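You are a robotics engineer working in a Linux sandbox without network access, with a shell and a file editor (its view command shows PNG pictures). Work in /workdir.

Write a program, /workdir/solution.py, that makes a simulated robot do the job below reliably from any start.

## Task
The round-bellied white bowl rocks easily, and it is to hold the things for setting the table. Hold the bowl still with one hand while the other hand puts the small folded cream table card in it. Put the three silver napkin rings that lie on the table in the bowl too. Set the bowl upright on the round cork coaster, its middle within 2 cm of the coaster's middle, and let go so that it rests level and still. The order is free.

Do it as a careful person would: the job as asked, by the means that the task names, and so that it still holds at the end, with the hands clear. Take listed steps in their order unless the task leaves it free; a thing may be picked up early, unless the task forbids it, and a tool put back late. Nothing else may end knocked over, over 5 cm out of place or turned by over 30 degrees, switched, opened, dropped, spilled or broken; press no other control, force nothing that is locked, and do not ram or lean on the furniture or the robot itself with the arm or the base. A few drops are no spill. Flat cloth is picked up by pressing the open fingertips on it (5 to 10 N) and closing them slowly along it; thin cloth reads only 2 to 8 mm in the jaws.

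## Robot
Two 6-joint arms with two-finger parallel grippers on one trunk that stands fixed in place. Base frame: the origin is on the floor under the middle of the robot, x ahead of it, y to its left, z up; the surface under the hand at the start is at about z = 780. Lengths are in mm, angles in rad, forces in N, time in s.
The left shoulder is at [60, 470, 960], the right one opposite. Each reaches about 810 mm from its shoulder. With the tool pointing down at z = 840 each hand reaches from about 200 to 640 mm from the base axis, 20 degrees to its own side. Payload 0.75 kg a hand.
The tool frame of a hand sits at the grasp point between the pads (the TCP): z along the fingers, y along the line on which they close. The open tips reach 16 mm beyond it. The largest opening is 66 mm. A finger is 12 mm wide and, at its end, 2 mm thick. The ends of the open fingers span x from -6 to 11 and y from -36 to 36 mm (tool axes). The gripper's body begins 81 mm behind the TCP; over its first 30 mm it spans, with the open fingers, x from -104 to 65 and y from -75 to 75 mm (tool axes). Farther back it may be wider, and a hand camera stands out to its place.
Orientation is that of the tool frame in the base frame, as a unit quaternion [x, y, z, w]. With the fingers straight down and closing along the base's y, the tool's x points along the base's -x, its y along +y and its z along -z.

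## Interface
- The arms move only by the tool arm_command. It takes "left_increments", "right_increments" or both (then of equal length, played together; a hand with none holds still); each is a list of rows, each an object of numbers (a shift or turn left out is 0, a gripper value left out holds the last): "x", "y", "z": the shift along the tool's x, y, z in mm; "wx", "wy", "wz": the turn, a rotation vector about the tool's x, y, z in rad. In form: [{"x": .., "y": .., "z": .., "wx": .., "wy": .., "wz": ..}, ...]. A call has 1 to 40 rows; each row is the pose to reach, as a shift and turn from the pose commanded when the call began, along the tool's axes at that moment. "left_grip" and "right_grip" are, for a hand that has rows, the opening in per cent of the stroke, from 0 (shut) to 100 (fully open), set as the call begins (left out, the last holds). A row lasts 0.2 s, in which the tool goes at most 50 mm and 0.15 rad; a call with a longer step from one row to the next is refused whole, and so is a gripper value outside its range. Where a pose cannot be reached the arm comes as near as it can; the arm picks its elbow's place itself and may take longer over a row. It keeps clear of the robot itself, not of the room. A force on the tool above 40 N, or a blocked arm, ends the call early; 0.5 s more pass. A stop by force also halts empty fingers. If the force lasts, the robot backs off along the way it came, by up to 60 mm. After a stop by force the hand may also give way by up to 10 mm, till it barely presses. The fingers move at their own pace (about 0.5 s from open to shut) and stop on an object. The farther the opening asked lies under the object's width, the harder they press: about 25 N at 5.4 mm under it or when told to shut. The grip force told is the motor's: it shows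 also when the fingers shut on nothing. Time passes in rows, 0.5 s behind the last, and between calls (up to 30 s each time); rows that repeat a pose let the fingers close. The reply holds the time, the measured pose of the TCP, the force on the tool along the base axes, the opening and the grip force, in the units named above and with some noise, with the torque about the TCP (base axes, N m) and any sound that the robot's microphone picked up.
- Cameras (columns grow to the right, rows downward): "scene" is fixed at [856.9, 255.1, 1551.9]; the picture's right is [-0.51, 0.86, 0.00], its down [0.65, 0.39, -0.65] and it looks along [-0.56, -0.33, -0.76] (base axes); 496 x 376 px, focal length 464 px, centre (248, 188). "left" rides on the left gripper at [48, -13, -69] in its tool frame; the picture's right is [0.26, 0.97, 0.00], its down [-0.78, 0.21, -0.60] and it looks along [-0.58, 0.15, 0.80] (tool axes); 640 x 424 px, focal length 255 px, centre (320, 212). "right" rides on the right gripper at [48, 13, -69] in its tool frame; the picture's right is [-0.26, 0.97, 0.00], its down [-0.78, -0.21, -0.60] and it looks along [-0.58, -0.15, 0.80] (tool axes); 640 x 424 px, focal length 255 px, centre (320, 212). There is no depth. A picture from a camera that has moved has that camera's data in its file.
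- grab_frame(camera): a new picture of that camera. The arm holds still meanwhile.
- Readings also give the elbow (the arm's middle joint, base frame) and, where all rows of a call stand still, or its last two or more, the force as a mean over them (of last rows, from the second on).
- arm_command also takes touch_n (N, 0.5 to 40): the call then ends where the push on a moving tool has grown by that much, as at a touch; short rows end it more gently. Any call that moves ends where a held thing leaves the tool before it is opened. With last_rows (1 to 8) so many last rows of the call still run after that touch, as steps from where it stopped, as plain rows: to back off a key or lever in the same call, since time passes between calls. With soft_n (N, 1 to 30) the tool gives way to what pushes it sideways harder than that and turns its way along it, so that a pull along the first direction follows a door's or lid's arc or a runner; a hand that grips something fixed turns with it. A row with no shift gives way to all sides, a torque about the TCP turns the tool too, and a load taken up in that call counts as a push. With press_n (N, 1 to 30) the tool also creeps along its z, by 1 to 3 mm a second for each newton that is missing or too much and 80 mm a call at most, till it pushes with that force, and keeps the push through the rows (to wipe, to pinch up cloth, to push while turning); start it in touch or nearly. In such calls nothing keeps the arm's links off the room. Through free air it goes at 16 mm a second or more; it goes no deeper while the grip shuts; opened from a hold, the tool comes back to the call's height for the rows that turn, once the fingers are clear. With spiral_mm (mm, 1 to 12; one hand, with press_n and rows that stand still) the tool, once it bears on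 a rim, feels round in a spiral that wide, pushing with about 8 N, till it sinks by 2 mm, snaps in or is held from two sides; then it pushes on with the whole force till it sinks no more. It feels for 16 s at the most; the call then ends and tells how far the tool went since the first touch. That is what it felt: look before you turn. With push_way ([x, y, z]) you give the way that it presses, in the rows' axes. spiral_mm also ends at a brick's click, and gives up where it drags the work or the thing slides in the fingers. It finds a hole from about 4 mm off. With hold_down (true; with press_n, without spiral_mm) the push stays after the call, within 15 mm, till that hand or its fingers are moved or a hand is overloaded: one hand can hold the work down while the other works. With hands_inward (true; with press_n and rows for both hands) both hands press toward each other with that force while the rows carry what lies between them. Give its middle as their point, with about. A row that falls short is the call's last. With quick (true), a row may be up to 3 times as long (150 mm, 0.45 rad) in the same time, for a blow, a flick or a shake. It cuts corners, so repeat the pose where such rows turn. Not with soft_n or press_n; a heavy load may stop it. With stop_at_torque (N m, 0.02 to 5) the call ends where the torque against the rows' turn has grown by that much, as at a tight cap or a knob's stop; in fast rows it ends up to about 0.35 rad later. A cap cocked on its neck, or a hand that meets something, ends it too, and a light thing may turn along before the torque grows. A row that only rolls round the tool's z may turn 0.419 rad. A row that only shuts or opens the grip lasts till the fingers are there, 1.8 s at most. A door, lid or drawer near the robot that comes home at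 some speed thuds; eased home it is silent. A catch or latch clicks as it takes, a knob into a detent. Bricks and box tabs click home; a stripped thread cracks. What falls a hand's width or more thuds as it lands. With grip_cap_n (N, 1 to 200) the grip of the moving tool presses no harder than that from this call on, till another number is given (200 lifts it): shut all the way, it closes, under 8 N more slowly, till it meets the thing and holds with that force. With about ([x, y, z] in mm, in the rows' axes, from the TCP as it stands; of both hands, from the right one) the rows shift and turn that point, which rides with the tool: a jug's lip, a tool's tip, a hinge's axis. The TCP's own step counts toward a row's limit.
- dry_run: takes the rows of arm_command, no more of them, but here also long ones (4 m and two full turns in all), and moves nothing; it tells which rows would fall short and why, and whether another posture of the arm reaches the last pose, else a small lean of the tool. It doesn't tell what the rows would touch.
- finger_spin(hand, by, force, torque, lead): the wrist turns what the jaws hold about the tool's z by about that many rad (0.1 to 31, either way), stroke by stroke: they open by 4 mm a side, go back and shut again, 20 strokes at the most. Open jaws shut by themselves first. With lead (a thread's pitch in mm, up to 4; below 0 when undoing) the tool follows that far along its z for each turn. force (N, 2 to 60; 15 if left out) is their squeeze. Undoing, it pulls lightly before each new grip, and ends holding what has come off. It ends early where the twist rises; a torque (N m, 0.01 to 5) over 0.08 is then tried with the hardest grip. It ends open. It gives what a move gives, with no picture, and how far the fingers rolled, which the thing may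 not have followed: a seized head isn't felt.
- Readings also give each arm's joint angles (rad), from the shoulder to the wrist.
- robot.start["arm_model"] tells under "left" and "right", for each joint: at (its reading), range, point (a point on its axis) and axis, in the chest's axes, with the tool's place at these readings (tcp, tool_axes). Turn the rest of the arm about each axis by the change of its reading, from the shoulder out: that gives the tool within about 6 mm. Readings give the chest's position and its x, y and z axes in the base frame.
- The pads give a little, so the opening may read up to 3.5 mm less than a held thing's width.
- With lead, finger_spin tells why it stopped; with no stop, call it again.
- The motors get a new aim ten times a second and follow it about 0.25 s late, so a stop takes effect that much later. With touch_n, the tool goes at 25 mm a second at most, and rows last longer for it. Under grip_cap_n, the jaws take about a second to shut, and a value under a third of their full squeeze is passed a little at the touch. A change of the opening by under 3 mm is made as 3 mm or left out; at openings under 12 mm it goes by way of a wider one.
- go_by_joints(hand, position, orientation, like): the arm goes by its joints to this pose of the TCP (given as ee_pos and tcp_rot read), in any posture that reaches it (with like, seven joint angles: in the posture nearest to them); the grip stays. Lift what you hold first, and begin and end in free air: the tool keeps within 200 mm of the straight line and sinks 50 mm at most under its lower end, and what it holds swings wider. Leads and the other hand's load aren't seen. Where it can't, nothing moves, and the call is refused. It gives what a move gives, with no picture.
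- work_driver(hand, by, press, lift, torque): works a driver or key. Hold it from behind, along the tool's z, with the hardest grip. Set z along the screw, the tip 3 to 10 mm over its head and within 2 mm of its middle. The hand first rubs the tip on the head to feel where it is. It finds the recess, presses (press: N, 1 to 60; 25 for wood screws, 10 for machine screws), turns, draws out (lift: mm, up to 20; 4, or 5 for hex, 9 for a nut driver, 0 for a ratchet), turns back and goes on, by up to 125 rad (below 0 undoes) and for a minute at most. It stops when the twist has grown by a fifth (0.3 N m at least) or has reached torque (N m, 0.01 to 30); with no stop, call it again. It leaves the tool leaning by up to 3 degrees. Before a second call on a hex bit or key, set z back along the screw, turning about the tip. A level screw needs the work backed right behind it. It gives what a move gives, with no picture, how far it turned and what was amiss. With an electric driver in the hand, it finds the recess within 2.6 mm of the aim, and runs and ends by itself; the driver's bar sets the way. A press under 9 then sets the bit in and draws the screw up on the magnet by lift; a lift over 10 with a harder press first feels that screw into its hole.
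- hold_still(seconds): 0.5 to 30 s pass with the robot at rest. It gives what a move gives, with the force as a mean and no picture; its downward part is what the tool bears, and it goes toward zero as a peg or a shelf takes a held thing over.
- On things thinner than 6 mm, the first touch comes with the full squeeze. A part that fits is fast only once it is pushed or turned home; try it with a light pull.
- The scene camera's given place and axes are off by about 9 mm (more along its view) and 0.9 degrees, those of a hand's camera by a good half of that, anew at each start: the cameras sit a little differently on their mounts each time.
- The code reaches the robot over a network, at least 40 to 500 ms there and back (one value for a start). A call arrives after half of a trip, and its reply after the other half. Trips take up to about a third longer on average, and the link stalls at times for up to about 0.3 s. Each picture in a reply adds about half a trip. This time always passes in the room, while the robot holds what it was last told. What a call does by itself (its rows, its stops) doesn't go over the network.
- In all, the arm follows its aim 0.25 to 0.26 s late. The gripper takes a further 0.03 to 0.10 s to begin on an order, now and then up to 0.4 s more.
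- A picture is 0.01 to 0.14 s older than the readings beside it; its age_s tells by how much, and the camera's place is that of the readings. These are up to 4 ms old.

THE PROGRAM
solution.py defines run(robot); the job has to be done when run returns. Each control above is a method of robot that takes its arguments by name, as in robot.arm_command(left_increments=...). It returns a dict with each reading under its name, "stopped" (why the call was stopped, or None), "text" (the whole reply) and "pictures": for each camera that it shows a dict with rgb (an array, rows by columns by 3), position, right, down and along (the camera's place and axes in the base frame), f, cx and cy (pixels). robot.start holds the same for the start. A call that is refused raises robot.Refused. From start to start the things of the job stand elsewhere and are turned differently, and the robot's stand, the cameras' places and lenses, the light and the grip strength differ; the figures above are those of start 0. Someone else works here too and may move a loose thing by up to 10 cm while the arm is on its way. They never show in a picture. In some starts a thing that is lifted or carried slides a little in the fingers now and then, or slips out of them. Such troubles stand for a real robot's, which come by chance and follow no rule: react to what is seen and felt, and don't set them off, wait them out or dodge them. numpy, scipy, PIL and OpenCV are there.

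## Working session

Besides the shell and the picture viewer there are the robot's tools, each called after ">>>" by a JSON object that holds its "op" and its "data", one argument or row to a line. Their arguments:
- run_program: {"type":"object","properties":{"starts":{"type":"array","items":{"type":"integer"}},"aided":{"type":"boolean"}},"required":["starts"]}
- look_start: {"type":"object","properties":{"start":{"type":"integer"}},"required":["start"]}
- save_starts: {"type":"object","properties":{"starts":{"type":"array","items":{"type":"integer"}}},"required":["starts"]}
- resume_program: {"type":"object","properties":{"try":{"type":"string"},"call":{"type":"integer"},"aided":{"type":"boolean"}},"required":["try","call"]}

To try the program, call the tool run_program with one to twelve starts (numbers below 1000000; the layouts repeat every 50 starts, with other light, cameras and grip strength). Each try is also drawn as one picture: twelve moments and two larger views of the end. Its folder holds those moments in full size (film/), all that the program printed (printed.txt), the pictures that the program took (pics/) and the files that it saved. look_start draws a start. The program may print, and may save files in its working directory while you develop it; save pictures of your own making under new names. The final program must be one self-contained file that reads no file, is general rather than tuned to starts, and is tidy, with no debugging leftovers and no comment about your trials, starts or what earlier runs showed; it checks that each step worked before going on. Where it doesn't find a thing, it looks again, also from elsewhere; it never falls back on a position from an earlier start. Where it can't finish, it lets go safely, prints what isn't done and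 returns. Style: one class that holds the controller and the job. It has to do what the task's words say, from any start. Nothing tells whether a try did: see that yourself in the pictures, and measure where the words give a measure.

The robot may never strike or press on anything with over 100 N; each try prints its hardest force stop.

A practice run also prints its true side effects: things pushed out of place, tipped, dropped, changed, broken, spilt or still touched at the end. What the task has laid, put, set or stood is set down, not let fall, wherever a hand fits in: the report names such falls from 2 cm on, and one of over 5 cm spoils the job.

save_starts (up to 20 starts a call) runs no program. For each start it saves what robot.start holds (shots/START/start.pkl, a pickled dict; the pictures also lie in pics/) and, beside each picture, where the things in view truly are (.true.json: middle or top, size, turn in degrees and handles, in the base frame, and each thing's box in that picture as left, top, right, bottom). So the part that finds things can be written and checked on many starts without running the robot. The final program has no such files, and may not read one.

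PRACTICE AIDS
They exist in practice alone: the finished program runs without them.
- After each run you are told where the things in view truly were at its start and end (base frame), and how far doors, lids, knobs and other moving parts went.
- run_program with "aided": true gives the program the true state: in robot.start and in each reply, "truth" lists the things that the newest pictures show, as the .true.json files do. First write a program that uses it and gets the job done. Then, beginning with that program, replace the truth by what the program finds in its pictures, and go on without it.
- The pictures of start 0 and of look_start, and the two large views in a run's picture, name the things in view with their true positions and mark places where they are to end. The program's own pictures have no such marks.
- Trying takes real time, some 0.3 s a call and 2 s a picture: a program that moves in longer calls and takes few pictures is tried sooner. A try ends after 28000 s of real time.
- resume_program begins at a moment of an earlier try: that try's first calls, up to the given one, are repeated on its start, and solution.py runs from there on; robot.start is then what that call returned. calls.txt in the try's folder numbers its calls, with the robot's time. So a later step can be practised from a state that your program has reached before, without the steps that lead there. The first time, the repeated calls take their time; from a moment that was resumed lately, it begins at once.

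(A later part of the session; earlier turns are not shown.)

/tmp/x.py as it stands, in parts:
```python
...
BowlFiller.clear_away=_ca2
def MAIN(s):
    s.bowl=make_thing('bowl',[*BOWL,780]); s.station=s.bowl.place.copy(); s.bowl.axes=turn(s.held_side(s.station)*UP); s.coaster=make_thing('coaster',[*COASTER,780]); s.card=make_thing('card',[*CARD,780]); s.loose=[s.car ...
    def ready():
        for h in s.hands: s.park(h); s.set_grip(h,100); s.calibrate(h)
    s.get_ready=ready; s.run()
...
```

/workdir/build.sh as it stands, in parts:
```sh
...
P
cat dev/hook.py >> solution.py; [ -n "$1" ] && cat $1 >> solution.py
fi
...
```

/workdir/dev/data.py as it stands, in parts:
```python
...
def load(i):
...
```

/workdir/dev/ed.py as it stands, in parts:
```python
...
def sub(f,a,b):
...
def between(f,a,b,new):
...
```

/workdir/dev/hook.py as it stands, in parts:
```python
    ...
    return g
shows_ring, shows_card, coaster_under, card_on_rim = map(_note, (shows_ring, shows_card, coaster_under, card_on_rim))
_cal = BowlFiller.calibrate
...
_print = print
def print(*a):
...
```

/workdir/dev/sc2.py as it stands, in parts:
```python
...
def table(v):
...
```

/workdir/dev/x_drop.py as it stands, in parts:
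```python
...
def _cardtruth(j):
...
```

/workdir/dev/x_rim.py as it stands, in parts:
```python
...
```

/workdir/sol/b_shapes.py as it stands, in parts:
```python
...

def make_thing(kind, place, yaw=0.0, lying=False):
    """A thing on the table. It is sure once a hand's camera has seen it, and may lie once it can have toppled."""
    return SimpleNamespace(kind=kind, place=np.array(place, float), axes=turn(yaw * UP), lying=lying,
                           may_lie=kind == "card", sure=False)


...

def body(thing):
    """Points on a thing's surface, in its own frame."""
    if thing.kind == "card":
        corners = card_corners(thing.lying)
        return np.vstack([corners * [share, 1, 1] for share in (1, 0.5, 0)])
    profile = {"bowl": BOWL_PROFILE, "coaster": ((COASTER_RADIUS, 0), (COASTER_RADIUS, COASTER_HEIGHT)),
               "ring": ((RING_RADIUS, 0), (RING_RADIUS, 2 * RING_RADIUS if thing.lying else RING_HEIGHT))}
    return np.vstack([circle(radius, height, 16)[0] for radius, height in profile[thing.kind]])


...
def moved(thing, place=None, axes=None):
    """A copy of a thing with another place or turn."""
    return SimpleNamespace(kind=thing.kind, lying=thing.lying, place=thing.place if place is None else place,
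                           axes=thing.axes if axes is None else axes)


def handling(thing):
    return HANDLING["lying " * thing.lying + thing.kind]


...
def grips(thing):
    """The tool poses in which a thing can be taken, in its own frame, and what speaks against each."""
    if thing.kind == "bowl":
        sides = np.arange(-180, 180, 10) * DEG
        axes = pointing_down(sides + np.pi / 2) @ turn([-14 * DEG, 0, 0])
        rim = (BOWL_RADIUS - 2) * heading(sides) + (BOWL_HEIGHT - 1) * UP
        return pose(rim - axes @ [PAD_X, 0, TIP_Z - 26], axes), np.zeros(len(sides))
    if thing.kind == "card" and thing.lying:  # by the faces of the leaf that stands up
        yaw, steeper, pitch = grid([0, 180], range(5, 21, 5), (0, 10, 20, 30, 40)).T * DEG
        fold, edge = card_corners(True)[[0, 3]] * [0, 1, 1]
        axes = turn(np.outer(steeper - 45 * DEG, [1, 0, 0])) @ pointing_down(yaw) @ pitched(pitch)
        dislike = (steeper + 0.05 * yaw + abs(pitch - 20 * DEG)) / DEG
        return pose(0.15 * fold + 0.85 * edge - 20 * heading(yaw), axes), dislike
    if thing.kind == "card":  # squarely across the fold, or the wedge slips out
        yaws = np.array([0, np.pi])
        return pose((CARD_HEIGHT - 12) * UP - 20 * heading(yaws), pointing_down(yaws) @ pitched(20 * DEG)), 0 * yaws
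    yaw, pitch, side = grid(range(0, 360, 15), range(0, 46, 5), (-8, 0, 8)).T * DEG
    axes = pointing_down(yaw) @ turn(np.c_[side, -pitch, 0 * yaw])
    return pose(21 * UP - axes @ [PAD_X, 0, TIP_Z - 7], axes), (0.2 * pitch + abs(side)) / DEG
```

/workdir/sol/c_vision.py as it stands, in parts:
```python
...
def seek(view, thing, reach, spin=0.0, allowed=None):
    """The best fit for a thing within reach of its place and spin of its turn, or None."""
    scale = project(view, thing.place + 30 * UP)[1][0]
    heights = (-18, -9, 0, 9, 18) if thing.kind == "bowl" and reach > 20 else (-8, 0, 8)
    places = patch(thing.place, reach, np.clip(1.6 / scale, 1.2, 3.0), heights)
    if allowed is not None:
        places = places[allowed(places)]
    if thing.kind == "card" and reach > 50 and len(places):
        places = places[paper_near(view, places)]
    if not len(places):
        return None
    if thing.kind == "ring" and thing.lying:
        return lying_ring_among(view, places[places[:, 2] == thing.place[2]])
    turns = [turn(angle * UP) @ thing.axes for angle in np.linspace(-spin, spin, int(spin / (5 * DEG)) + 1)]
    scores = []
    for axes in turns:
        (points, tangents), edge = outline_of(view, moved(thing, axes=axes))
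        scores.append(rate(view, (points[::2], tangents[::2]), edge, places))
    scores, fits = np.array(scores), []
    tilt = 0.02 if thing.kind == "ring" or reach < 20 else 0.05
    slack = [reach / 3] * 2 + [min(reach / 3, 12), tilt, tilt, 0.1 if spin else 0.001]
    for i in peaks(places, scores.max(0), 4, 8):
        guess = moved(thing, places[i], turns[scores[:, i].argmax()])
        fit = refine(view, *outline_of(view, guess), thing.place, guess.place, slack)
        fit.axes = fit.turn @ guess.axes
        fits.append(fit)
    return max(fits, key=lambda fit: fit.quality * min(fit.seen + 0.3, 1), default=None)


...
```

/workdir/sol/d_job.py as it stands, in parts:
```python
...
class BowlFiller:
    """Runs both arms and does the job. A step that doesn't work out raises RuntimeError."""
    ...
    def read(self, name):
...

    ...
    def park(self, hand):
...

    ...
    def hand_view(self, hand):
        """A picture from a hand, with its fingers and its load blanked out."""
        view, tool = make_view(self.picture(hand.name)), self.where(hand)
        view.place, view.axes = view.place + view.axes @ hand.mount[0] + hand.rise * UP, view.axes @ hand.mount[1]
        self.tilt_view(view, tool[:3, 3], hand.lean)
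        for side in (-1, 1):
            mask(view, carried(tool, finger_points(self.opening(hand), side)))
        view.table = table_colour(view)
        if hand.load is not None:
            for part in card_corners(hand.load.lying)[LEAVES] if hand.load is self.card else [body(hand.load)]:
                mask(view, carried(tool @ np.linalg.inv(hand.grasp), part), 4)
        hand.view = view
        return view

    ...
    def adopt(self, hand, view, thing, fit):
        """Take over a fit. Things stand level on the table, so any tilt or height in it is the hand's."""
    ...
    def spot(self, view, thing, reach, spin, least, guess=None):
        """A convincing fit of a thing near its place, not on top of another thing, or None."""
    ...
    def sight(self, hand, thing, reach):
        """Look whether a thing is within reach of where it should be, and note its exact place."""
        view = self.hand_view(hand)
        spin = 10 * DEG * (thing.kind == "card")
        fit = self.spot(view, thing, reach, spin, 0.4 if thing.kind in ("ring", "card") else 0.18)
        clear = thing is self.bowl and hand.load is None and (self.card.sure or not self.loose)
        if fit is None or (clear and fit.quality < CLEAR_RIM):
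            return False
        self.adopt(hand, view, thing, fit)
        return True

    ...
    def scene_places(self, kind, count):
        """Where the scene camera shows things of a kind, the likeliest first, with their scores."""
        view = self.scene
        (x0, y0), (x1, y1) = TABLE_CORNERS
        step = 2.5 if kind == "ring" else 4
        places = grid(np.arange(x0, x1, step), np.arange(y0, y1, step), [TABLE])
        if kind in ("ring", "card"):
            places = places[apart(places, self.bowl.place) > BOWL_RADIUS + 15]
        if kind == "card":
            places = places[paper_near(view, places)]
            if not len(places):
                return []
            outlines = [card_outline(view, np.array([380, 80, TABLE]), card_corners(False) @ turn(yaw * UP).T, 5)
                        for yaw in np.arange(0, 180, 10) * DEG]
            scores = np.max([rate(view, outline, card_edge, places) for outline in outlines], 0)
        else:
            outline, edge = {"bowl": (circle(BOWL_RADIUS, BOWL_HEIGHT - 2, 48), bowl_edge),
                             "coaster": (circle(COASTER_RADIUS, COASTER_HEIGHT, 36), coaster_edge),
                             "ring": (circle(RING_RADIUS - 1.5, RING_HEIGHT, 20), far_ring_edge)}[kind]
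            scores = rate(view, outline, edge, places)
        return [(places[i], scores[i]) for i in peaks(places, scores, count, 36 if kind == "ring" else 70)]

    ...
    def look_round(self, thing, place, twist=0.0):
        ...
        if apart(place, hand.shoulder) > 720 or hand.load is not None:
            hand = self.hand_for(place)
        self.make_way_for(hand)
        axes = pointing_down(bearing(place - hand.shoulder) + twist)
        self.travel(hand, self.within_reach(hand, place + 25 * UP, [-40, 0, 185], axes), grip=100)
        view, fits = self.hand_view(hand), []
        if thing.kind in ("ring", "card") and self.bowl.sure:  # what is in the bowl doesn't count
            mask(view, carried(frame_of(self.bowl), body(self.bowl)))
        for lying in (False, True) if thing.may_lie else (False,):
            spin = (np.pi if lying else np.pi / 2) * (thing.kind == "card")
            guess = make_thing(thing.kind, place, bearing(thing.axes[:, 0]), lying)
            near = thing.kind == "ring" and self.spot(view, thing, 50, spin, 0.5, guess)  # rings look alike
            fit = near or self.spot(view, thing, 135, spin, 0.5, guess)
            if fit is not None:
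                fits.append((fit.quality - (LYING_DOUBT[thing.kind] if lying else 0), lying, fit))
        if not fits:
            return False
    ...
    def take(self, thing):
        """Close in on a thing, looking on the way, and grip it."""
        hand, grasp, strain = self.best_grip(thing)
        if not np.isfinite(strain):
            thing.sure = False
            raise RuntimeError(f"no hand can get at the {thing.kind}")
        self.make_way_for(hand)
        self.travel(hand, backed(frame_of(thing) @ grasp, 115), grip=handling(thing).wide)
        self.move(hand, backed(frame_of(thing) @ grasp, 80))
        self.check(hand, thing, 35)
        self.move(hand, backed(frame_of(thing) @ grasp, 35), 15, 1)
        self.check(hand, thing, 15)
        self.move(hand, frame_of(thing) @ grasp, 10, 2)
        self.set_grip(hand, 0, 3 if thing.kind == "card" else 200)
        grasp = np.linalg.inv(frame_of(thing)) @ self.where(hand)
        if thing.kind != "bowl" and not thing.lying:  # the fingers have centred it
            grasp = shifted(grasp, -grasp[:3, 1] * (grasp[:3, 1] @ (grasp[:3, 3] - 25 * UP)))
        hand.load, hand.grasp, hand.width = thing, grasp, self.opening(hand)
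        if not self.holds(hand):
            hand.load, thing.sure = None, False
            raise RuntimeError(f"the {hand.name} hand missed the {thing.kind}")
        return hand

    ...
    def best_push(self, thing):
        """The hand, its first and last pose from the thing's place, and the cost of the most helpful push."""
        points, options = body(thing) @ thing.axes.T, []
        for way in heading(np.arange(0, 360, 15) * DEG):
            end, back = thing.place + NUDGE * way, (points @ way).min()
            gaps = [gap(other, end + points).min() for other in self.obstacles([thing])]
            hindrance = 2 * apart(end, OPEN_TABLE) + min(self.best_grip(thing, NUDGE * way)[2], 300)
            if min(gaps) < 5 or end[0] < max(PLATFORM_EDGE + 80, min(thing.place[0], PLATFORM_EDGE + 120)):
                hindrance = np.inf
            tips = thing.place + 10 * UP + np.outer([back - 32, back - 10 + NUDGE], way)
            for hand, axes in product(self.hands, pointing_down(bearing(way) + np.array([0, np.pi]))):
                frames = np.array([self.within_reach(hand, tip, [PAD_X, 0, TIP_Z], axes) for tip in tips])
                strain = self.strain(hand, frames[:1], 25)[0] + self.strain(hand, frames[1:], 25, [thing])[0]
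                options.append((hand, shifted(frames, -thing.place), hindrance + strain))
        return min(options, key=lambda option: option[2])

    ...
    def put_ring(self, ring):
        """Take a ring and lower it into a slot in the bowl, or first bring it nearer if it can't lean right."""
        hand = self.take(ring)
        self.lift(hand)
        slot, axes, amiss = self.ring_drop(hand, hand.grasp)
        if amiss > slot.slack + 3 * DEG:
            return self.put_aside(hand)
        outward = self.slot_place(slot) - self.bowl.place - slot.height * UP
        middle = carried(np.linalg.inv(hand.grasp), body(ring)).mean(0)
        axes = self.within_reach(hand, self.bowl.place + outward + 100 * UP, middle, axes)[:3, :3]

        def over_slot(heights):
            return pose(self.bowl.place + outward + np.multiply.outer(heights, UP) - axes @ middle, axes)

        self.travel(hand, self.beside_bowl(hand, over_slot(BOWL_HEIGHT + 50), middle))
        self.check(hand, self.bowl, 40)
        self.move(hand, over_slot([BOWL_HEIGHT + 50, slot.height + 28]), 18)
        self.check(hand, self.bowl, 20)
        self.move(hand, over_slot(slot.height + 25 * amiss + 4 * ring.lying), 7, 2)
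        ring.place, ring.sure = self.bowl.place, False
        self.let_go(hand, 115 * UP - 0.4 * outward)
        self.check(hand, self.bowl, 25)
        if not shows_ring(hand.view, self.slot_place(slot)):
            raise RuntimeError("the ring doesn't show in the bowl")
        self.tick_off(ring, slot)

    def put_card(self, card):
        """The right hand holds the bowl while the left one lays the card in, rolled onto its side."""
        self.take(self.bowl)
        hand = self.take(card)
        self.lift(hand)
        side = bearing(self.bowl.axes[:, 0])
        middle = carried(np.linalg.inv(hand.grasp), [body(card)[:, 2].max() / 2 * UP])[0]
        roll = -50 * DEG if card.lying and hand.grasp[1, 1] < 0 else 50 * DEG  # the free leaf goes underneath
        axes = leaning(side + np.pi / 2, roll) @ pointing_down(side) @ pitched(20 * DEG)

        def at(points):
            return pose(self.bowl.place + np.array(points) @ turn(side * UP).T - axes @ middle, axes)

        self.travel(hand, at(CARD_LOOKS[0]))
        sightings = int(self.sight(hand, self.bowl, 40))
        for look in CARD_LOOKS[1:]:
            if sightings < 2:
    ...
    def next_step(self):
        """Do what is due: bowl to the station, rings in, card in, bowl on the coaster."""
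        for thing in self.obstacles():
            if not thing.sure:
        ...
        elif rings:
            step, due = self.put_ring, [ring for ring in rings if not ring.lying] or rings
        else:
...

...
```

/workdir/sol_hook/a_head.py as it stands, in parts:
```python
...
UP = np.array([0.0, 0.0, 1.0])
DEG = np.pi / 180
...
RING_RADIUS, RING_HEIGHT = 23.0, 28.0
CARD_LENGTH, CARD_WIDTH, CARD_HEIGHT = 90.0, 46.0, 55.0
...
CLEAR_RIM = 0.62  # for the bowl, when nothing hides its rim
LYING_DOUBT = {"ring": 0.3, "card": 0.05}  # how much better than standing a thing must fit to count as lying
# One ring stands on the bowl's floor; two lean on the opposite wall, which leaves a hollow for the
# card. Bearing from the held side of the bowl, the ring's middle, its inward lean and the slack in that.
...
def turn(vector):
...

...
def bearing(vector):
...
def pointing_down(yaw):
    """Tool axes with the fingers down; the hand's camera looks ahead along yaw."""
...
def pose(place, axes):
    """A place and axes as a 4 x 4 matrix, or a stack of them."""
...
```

```bash
cd /workdir; python - <<'E'
exec(open('dev/ed.py').read())
sub(A,'''LYING_DOUBT = {"ring": 0.3, "card": 0.05}  # how much better than standing a thing must fit to count as lying
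''','''STANDING, LYING, ON_END = range(3)  # how a thing rests
DOUBTS = {"ring": (0, 0.3), "card": (0, 0.05, 0.2)}  # how much better it must fit in each of these stances
''')
between(B,'def make_thing(','def body(','''def make_thing(kind, place, yaw=0.0, stance=STANDING):
    """A thing on the table. It is sure once a hand's camera has seen it, and may lie once it can have toppled."""
    return SimpleNamespace(kind=kind, place=np.array(place, float), axes=turn(yaw * UP), stance=stance,
                           may_lie=kind == "card", sure=False)


def card_corners(stance):
    """The two ends of the fold, then the free corners of each leaf; unless on end, the fold runs along x."""
    x, y = CARD_LENGTH / 2, CARD_WIDTH / 2
    corners = np.array([[-x, 0, CARD_HEIGHT], [x, 0, CARD_HEIGHT],
                        [x, y, 0], [-x, y, 0], [x, -y, 0], [-x, -y, 0]])
    toppled = {STANDING: [0, 0, 0], LYING: [np.pi / 2 + np.arctan2(y, CARD_HEIGHT), 0, 0], ON_END: [0, np.pi / 2, 0]}
    corners = corners @ turn(toppled[stance]).T
    return corners - corners.min(0) - np.ptp(corners, axis=0) * [0.5, 0.5, 0]


''')
sub(B,'''        corners = card_corners(thing.lying)
        return np.vstack([corners * [share, 1, 1] for share in (1, 0.5, 0)])''','''        corners = card_corners(thing.stance)
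        return np.vstack([corners * [share, 1, 1] for share in (1, 0.5, 0)])''')
sub(B,'2 * RING_RADIUS if thing.lying else RING_HEIGHT','2 * RING_RADIUS if thing.stance == LYING else RING_HEIGHT')
sub(B,'lying=thing.lying,','stance=thing.stance,')
sub(B,'"lying " * thing.lying','"lying " * (thing.stance == LYING)')
sub(B,'''    if thing.kind == "card" and thing.lying:  #''','''    if thing.stance == ON_END:  # it has to be tipped over first
        return pose([CARD_LENGTH * UP], pointing_down(0.0)), np.array([np.inf])
    if thing.kind == "card" and thing.stance == LYING:  #''')
sub(B,'card_corners(True)','card_corners(LYING)')
sub(C,'card_corners(thing.lying)','card_corners(thing.stance)')
sub(C,'thing.kind == "ring" and thing.lying:','thing.kind == "ring" and thing.stance == LYING:')
sub(D,'card_corners(hand.load.lying)','card_corners(hand.load.stance)')
sub(D,'card_corners(False)','card_corners(STANDING)')
between(D,'        for lying in (False, True)','        self.adopt(hand, view, thing, fit)\n        thing.sure = True','''        for stance, doubt in enumerate(DOUBTS[thing.kind] if thing.may_lie else [0]):
            spin = (np.pi / 2 if stance == STANDING else np.pi) * (thing.kind == "card")
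            guess = make_thing(thing.kind, place, bearing(thing.axes[:, 0]), stance)
            near = thing.kind == "ring" and self.spot(view, thing, 50, spin, 0.5, guess)  # rings look alike
            fit = near or self.spot(view, thing, 135, spin, 0.5, guess)
            if fit is not None:
                fits.append((fit.quality - doubt, stance, fit))
        if not fits:
            return False
        _, thing.stance, fit = max(fits, key=lambda entry: entry[0])
''')
sub(D,'and not thing.lying:  #','and thing.stance == STANDING:  #')
sub(D,'4 * ring.lying','4 * (ring.stance == LYING)')
sub(D,'''        roll = -50 * DEG if card.lying and hand.grasp[1, 1] < 0 else 50 * DEG  # the free leaf goes underneath
''','''        roll = (-50 if card.stance == LYING and hand.grasp[1, 1] < 0 else 50) * DEG  # the free leaf goes underneath
''')
sub(D,'if not ring.lying] or','if ring.stance == STANDING] or')
sub(D,'''            tips = thing.place + 10 * UP + np.outer(''','''            tips = thing.place + (65 if thing.stance == ON_END else 10) * UP + np.outer(''')
import re,glob
for f in ['dev/hook.py','dev/x_drop.py','dev/t44.py','dev/x_nudge.py']:
    s=open(f).read().replace('.lying','.stance'); open(f,'w').write(s)
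s=open('dev/hook.py').read().replace(', card_on_rim',', card_offset'); open('dev/hook.py','w').write(s)
s=open('dev/x_drop.py').read(); s=s[:s.index('_ca=')]+'''_sl=BowlFiller.slide_card_in
def _sl2(s,side):
    _sl(s,side); s.park(s.left); _print('  pushed',round(side/DEG),_cardtruth(s))
BowlFiller.slide_card_in=_sl2
'''; open('dev/x_drop.py','w').write(s)
s=open('dev/x_rim.py').read(); s=s[:s.index('_ca=')]+'''_sl=BowlFiller.slide_card_in
def _sl2(s,side):
    _sl(s,side); s.park(s.left); _print('  pushed',round(side/DEG),_cardtruth(s))
BowlFiller.slide_card_in=_sl2
'''+s[s.index('def MAIN'):]; open('dev/x_rim.py','w').write(s)
E
awk 'length>120' sol/*.py; python - <<'E'
exec(''.join(open(f'/workdir/sol/{n}.py').read() for n in 'a_head b_shapes'.split())); np.set_printoptions(precision=1,suppress=True)
print(*[card_corners(i).T for i in range(3)],sep='\n')
E
python dev/mock.py "range(3)"; (cat dev/x_rim.py; echo "BOWL,COASTER,CARD=(370,-21),(380,-328),(345,30)") > /tmp/x.py; ./build.sh /tmp/x.py;  sed -n 128,133p runs/054_start161/calls.txt;  sed -n 145,150p runs/054_start153/calls.txt
```

```text
            tips = thing.place + (65 if thing.stance == ON_END else 10) * UP + np.outer([back - 32, back - 10 + NUDGE], way)
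[[-45.  45.  45. -45.  45. -45.]
 [  0.   0.  23.  23. -23. -23.]
 [ 55.  55.   0.   0.   0.   0.]]
[[-45.   45.   45.  -45.   45.  -45. ]
 [-29.8 -29.8  12.1  12.1  29.8  29.8]
 [  0.    0.   42.4  42.4   0.    0. ]]
[[ 27.5  27.5 -27.5 -27.5 -27.5 -27.5]
 [  0.    0.   23.   23.  -23.  -23. ]
 [ 90.    0.    0.   90.    0.   90. ]]
0 [360. -20.] cL40> bR3 rL0 rL6 rL7 bR4 cL0 | 90 6 clear_aw 585 0.48 put_asid
1 [360. -40.] bR4 rL2 rL0 rL21 bR4 cL9 | 79 24 set_on_c 589 0.62 inspect
2 [360. -20.] bR1 rL0 rL1 rL5 bR4 cL9 | 76 26 put_ring 585 0.64 put_ring
128 224.9 s grab_frame
129 227.1 s arm_command
130 229.6 s arm_command
131 229.9 s grab_frame
132 233.6 s arm_command
133 236.0 s arm_command
145 242.2 s grab_frame
146 244.2 s arm_command
147 246.5 s arm_command
148 246.7 s grab_frame
149 250.1 s arm_command
150 252.4 s arm_command
```

>>> {"op": "resume_program", "data": {
  "try": "049_start158",
  "call": 168,
  "aided": true
}}

```text
start 158: the program ran to its end; ended at 499 s after 161 calls; force stops 0; side effects: none; picture: runs/055_start158/film.png
truly, at the start (base frame, mm): cereal bowl middle [468.0, -156.0, 814.0], turned 0.0 degrees; table card middle [394.0, 46.0, 808.0], turned -13.0 degrees; bowl top [468.0, -156.0, 788.0], turned 0.0 degrees; napkin ring middle [505.0, -24.0, 794.0], turned -78.0 degrees; napkin ring middle [366.0, 216.0, 794.0], turned -55.0 degrees; napkin ring middle [604.0, 131.0, 794.0], turned 147.0 degrees; coaster top [373.0, -335.0, 786.0], turned 55.0 degrees; coaster middle [373.0, -335.0, 783.0], turned 55.0 degrees
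truly, at the end (base frame, mm): cereal bowl middle [385.0, -331.0, 820.0], turned -21.0 degrees; table card middle [373.0, -334.0, 845.0], turned -77.0 degrees; bowl top [385.0, -331.0, 794.0], turned -21.0 degrees; napkin ring middle [373.0, -328.0, 808.0], turned -113.0 degrees; napkin ring middle [412.0, -352.0, 825.0], turned -52.0 degrees; napkin ring middle [398.0, -307.0, 822.0], turned 21.0 degrees; coaster top [373.0, -335.0, 786.0], turned 55.0 degrees; coaster middle [373.0, -335.0, 783.0], turned 55.0 degrees
  pushed 113 [353.  52. 850.] y37 t37
c27 Mishap: the card had come to rest on the rim.
  pushed 112 [349.  78. 791.] y-4 t112
c50 Mishap: the card had come to rest on the rim.
```

```bash
cd /workdir && awk 'length>120 {print FILENAME": "FNR": "$0}' sol/*.py; wc -l sol/*.py; cat build.sh
```

```text
sol/d_job.py: 441:             tips = thing.place + (65 if thing.stance == ON_END else 10) * UP + np.outer([back - 32, back - 10 + NUDGE], way)
  157 sol/a_head.py
  104 sol/b_shapes.py
  268 sol/c_vision.py
  784 sol/d_job.py
 1313 total
#!/bin/bash
# build.sh [final | extra.py]
cd /workdir; cat sol/[a-d]_*.py > solution.py
if [ "$1" != final ]; then
python - >> solution.py <<'P'
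import re
s=open('/workdir/sol/d_job.py').read()
names=[n for n in re.findall(r'    def (\w+)',s) if n in 'look_round find take lift let_go set_down put_aside clear_away bring_bowl put_ring put_card set_on_coaster free_hands track_down inspect nudge'.split()]
print(f'\nHOOKED = {names}\nMAIN = lambda j: j.run()')
P
cat dev/hook.py >> solution.py; [ -n "$1" ] && cat $1 >> solution.py
fi
python -c "import ast;ast.parse(open('/workdir/solution.py').read())"
```

```bash
cd /workdir && cat sol/a_head.py sol/b_shapes.py
```

```text
"""Fill the white bowl with three napkin rings and the table card, and set it on the coaster.

Lengths are in mm and angles in rad. The scene camera tells roughly where things are; each grasp
and set-down is aimed by fitting the thing's outline in the picture of the hand that does it.
"""
from itertools import product
from types import SimpleNamespace

import cv2
import numpy as np
from scipy.spatial.transform import Rotation

UP = np.array([0.0, 0.0, 1.0])
DEG = np.pi / 180
TABLE = 780.0
SHOULDER = {"left": np.array([60.0, 470.0, 960.0]), "right": np.array([60.0, -470.0, 960.0])}
ARM, WRIST = 606.0, 200.0  # from the shoulder to the wrist's centre when stretched, and on to the TCP
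PAD_X, TIP_Z = 2.5, 16.0  # middle of the pads and end of the fingers, in the tool frame

# A thing's place is the middle of its foot.
RING_RADIUS, RING_HEIGHT = 23.0, 28.0
CARD_LENGTH, CARD_WIDTH, CARD_HEIGHT = 90.0, 46.0, 55.0
LEAVES = np.array([[0, 1, 2, 3], [0, 1, 4, 5]])  # of the card, as indices of its corners
BOWL_RADIUS, BOWL_HEIGHT = 75.0, 68.0
BOWL_PROFILE = (32, 0), (57, 20), (68, 40), (75, 68)  # radius and height
COASTER_RADIUS, COASTER_HEIGHT = 50.0, 6.0
PLATFORM_EDGE, PLATFORM_TOP = 195.0, 855.0  # the robot's stand
DECOR_EDGE, DECOR_TOP = 640.0, 990.0  # tall things stand along the back of the table
OPEN_TABLE = np.array([390.0, 260.0, TABLE])  # where a thing can be gripped whichever way it is turned
TABLE_CORNERS = (205.0, -580.0), (700.0, 480.0)  # where things are looked for

NEAR_REACH, EASY_REACH, FULL_REACH = 330.0, 560.0, 588.0  # of the wrist, from the shoulder
ROLL_LIMIT = 2.4
LEAST_BEND, MOST_BEND = 0.29, 2.1  # of the wrist, which can't pass through straight
SAG = 16.0  # how far a hand may hang under its command
NUDGE = 70.0  # how far a thing is pushed at a time
CENTRED = 13.0  # how far off the coaster's middle the bowl may seem to be
MOST_STEPS, MOST_SETBACKS = 45, 8

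# Per kind of thing: the grip's opening on the way in and to let go (per cent), what it reads when
# it holds (mm), and the lift for carrying.
HANDLING = {
    "ring": SimpleNamespace(wide=100, loose=80, holding=(36, 50), lift=35),
    "lying ring": SimpleNamespace(wide=100, loose=95, holding=(23, 57), lift=35),
    "card": SimpleNamespace(wide=70, loose=55, holding=(9, 34), lift=35),
    "lying card": SimpleNamespace(wide=58, loose=35, holding=(-2, 28), lift=35),
    "bowl": SimpleNamespace(wide=55, loose=42, holding=(1.8, 17), lift=42),
}
LIP_OPENING, LIP_SLIDE = 5.0, 20.0  # a grip that reads less has only the bowl's lip, so much farther out
# The least quality of a fit: in a search, and at the very place where the thing is expected.
CONVINCING = {"ring": 0.56, "card": 0.52, "bowl": 0.5, "coaster": 0.5}
PLAUSIBLE = {"ring": 0.45, "card": 0.38, "bowl": 0.3, "coaster": 0.45}
CLEAR_RIM = 0.62  # for the bowl, when nothing hides its rim
STANDING, LYING, ON_END = range(3)  # how a thing rests
DOUBTS = {"ring": (0, 0.3), "card": (0, 0.05, 0.2)}  # how much better it must fit in each of these stances
# One ring stands on the bowl's floor; two lean on the opposite wall, which leaves a hollow for the
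# card. Bearing from the held side of the bowl, the ring's middle, its inward lean and the slack in that.
RING_SLOTS = (SimpleNamespace(side=-90 * DEG, radius=11, height=25, lean=0.0, slack=19 * DEG),
              SimpleNamespace(side=40 * DEG, radius=35, height=45, lean=22 * DEG, slack=12 * DEG),
              SimpleNamespace(side=136 * DEG, radius=35, height=45, lean=22 * DEG, slack=12 * DEG))
# The card's way in under the holding hand, from the bowl's foot: towards that hand, across and up.
CARD_LOOKS = (-120, 135, 132), (-86, 104, 126), (-55, 5, 130)
CARD_ENTRY = (-55, 5, 130), (-32, -12, 109), (-10, -12, 97)
CARD_REST = (0, -12, 76)


# ---------------------------------------------------------------- geometry

def turn(vector):
    return Rotation.from_rotvec(vector).as_matrix()


def turn_of(matrix):
    return Rotation.from_matrix(matrix).as_rotvec()


def heading(angle):
    return np.stack([np.cos(angle), np.sin(angle), 0.0 * angle], -1)


def bearing(vector):
    return np.arctan2(vector[..., 1], vector[..., 0])


def wrap(angle):
    return (angle + np.pi) % (2 * np.pi) - np.pi


def apart(a, b):
    """Distance between places as seen from above."""
    return np.linalg.norm((np.asarray(a) - b)[..., :2], axis=-1)


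def on_table(place):
    return np.array([place[0], place[1], TABLE])


def leaning(towards, angle):
    """The turn that leans an upright thing by angle towards a bearing."""
    return turn(angle * np.cross(UP, heading(towards)))


def pointing_down(yaw):
    """Tool axes with the fingers down; the hand's camera looks ahead along yaw."""
    return turn(np.multiply.outer(yaw, UP)) @ np.diag([-1.0, 1.0, -1.0])


def lean_and_yaw(axes):
    """Split tool axes into a level turn and the yaw of pointing_down."""
    across = np.cross(-UP, axes[..., 2])
    lean = across / np.sinc(np.arccos(np.clip(-axes[..., 2:, 2], -1, 1)) / np.pi)
    return lean, bearing(-(turn(-lean) @ axes)[..., 0])


def pitched(angle):
    """The turn, in its own axes, that points a tool further ahead."""
    return turn(np.multiply.outer(angle, [0.0, -1.0, 0.0]))


def pose(place, axes):
    """A place and axes as a 4 x 4 matrix, or a stack of them."""
    place, axes = np.asarray(place, float), np.asarray(axes, float)
    matrix = np.zeros(np.broadcast_shapes(place.shape[:-1], axes.shape[:-2]) + (4, 4))
    matrix[..., :3, 3], matrix[..., :3, :3], matrix[..., 3, 3] = place, axes, 1
    return matrix


def shifted(frame, by):
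    return pose(frame[..., :3, 3] + by, frame[..., :3, :3])


def backed(frame, by):
    """A tool pose drawn back along the fingers."""
    return shifted(frame, -by * frame[..., :3, 2])


def carried(frame, points):
    """Points given in a frame, or in each of a stack of frames, as seen from outside."""
    return np.asarray(points) @ np.swapaxes(frame[..., :3, :3], -1, -2) + frame[..., None, :3, 3]


def grid(xs, ys, zs):
    return np.stack(np.meshgrid(xs, ys, zs, indexing="ij"), -1).reshape(-1, 3).astype(float)


def patch(centre, reach, step, heights=(0,)):
    """Places on a grid round centre."""
    span = np.arange(-(reach // step), reach // step + 1) * step
    offsets = grid(span, span, heights)
    return centre + offsets[apart(offsets, 0) <= reach]


def circle(radius, height, count=72):
    """Points and tangents of a level circle."""
    angles = np.arange(count) * 2 * np.pi / count
    cos, sin, zero = np.cos(angles), np.sin(angles), np.zeros(count)
    return np.c_[radius * cos, radius * sin, zero + height], np.c_[-sin, cos, zero]


# ---------------------------------------------------------------- shapes

def make_thing(kind, place, yaw=0.0, stance=STANDING):
    """A thing on the table. It is sure once a hand's camera has seen it, and may lie once it can have toppled."""
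    return SimpleNamespace(kind=kind, place=np.array(place, float), axes=turn(yaw * UP), stance=stance,
                           may_lie=kind == "card", sure=False)


def card_corners(stance):
    """The two ends of the fold, then the free corners of each leaf; unless on end, the fold runs along x."""
    x, y = CARD_LENGTH / 2, CARD_WIDTH / 2
    corners = np.array([[-x, 0, CARD_HEIGHT], [x, 0, CARD_HEIGHT],
                        [x, y, 0], [-x, y, 0], [x, -y, 0], [-x, -y, 0]])
    toppled = {STANDING: [0, 0, 0], LYING: [np.pi / 2 + np.arctan2(y, CARD_HEIGHT), 0, 0], ON_END: [0, np.pi / 2, 0]}
    corners = corners @ turn(toppled[stance]).T
    return corners - corners.min(0) - np.ptp(corners, axis=0) * [0.5, 0.5, 0]


def body(thing):
    """Points on a thing's surface, in its own frame."""
    if thing.kind == "card":
        corners = card_corners(thing.stance)
        return np.vstack([corners * [share, 1, 1] for share in (1, 0.5, 0)])
    profile = {"bowl": BOWL_PROFILE, "coaster": ((COASTER_RADIUS, 0), (COASTER_RADIUS, COASTER_HEIGHT)),
               "ring": ((RING_RADIUS, 0), (RING_RADIUS, 2 * RING_RADIUS if thing.stance == LYING else RING_HEIGHT))}
    return np.vstack([circle(radius, height, 16)[0] for radius, height in profile[thing.kind]])


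def gap(thing, points):
    """How far points are from the box or cylinder round a thing."""
    local, shape = (points - thing.place) @ thing.axes, body(thing)
    if thing.kind == "card":
        beyond = abs(local) - abs(shape).max(0)
    else:
        beyond = np.stack([apart(local, 0) - apart(shape, 0).max(), local[..., 2] - shape[:, 2].max()], -1)
    return np.linalg.norm(np.maximum(beyond, 0), axis=-1)


def finger_points(opening, side):
    """Corners of a finger's cross-sections from its tip to the rail, in the tool frame."""
    return np.array([[x, side * (opening / 2 + y), TIP_Z - d] for d in (0, 15, 30, 45, 60, 86)
                     for x in (8.3 + 0.21 * d, -1.4 - 0.35 * d) for y in (0.07 * d, min(2.2 + 0.42 * d, 30))])


def hand_points(opening):
    """Points on a hand's surface, in the tool frame."""
    rail = grid([-33, 0, 33], np.arange(-75, 76, 25), [-70, -100])
    camera = grid([45, 66], [-32, 0, 32], [-62, -82])
    motor = grid([-104, -77, -50], [-22, 22], [-92, -140])
    wrist = grid([-35, 35], [-40, 40], [-160, -230])
    return np.vstack([finger_points(opening, -1), finger_points(opening, 1), rail, camera, motor, wrist])


def finger_outline(opening):
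    """The edges of both fingertips as the hand's camera sees them, in the tool frame."""
    points, tangents = [], []
    for side in (-1, 1):
        y = side * (opening / 2 + 0.1)
        for start, way, steps, sense in (
                ([8.34, y + 2.2 * side, 15.84], [0.208, 0.419 * side, -1], range(3, 31, 3), side),
                ([8.34, y, 15.84], [-1, 0, 0], (3, 5, 7), -side),
                ([-1.41, y, 15.84], [-0.349, 0.094 * side, -1], range(3, 31, 3), -side)):
            points += [start + step * np.array(way) for step in steps]
            tangents += [sense * np.array(way)] * len(steps)
    return np.array(points), np.array(tangents)


def moved(thing, place=None, axes=None):
    """A copy of a thing with another place or turn."""
    return SimpleNamespace(kind=thing.kind, stance=thing.stance, place=thing.place if place is None else place,
                           axes=thing.axes if axes is None else axes)


def handling(thing):
    return HANDLING["lying " * (thing.stance == LYING) + thing.kind]


def frame_of(thing):
    return pose(thing.place, thing.axes)


def grips(thing):
    """The tool poses in which a thing can be taken, in its own frame, and what speaks against each."""
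    if thing.kind == "bowl":
        sides = np.arange(-180, 180, 10) * DEG
        axes = pointing_down(sides + np.pi / 2) @ turn([-14 * DEG, 0, 0])
        rim = (BOWL_RADIUS - 2) * heading(sides) + (BOWL_HEIGHT - 1) * UP
        return pose(rim - axes @ [PAD_X, 0, TIP_Z - 26], axes), np.zeros(len(sides))
    if thing.stance == ON_END:  # it has to be tipped over first
        return pose([CARD_LENGTH * UP], pointing_down(0.0)), np.array([np.inf])
    if thing.kind == "card" and thing.stance == LYING:  # by the faces of the leaf that stands up
        yaw, steeper, pitch = grid([0, 180], range(5, 21, 5), (0, 10, 20, 30, 40)).T * DEG
        fold, edge = card_corners(LYING)[[0, 3]] * [0, 1, 1]
        axes = turn(np.outer(steeper - 45 * DEG, [1, 0, 0])) @ pointing_down(yaw) @ pitched(pitch)
        dislike = (steeper + 0.05 * yaw + abs(pitch - 20 * DEG)) / DEG
        return pose(0.15 * fold + 0.85 * edge - 20 * heading(yaw), axes), dislike
    if thing.kind == "card":  # squarely across the fold, or the wedge slips out
        yaws = np.array([0, np.pi])
        return pose((CARD_HEIGHT - 12) * UP - 20 * heading(yaws), pointing_down(yaws) @ pitched(20 * DEG)), 0 * yaws
    yaw, pitch, side = grid(range(0, 360, 15), range(0, 46, 5), (-8, 0, 8)).T * DEG
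    axes = pointing_down(yaw) @ turn(np.c_[side, -pitch, 0 * yaw])
    return pose(21 * UP - axes @ [PAD_X, 0, TIP_Z - 7], axes), (0.2 * pitch + abs(side)) / DEG
```

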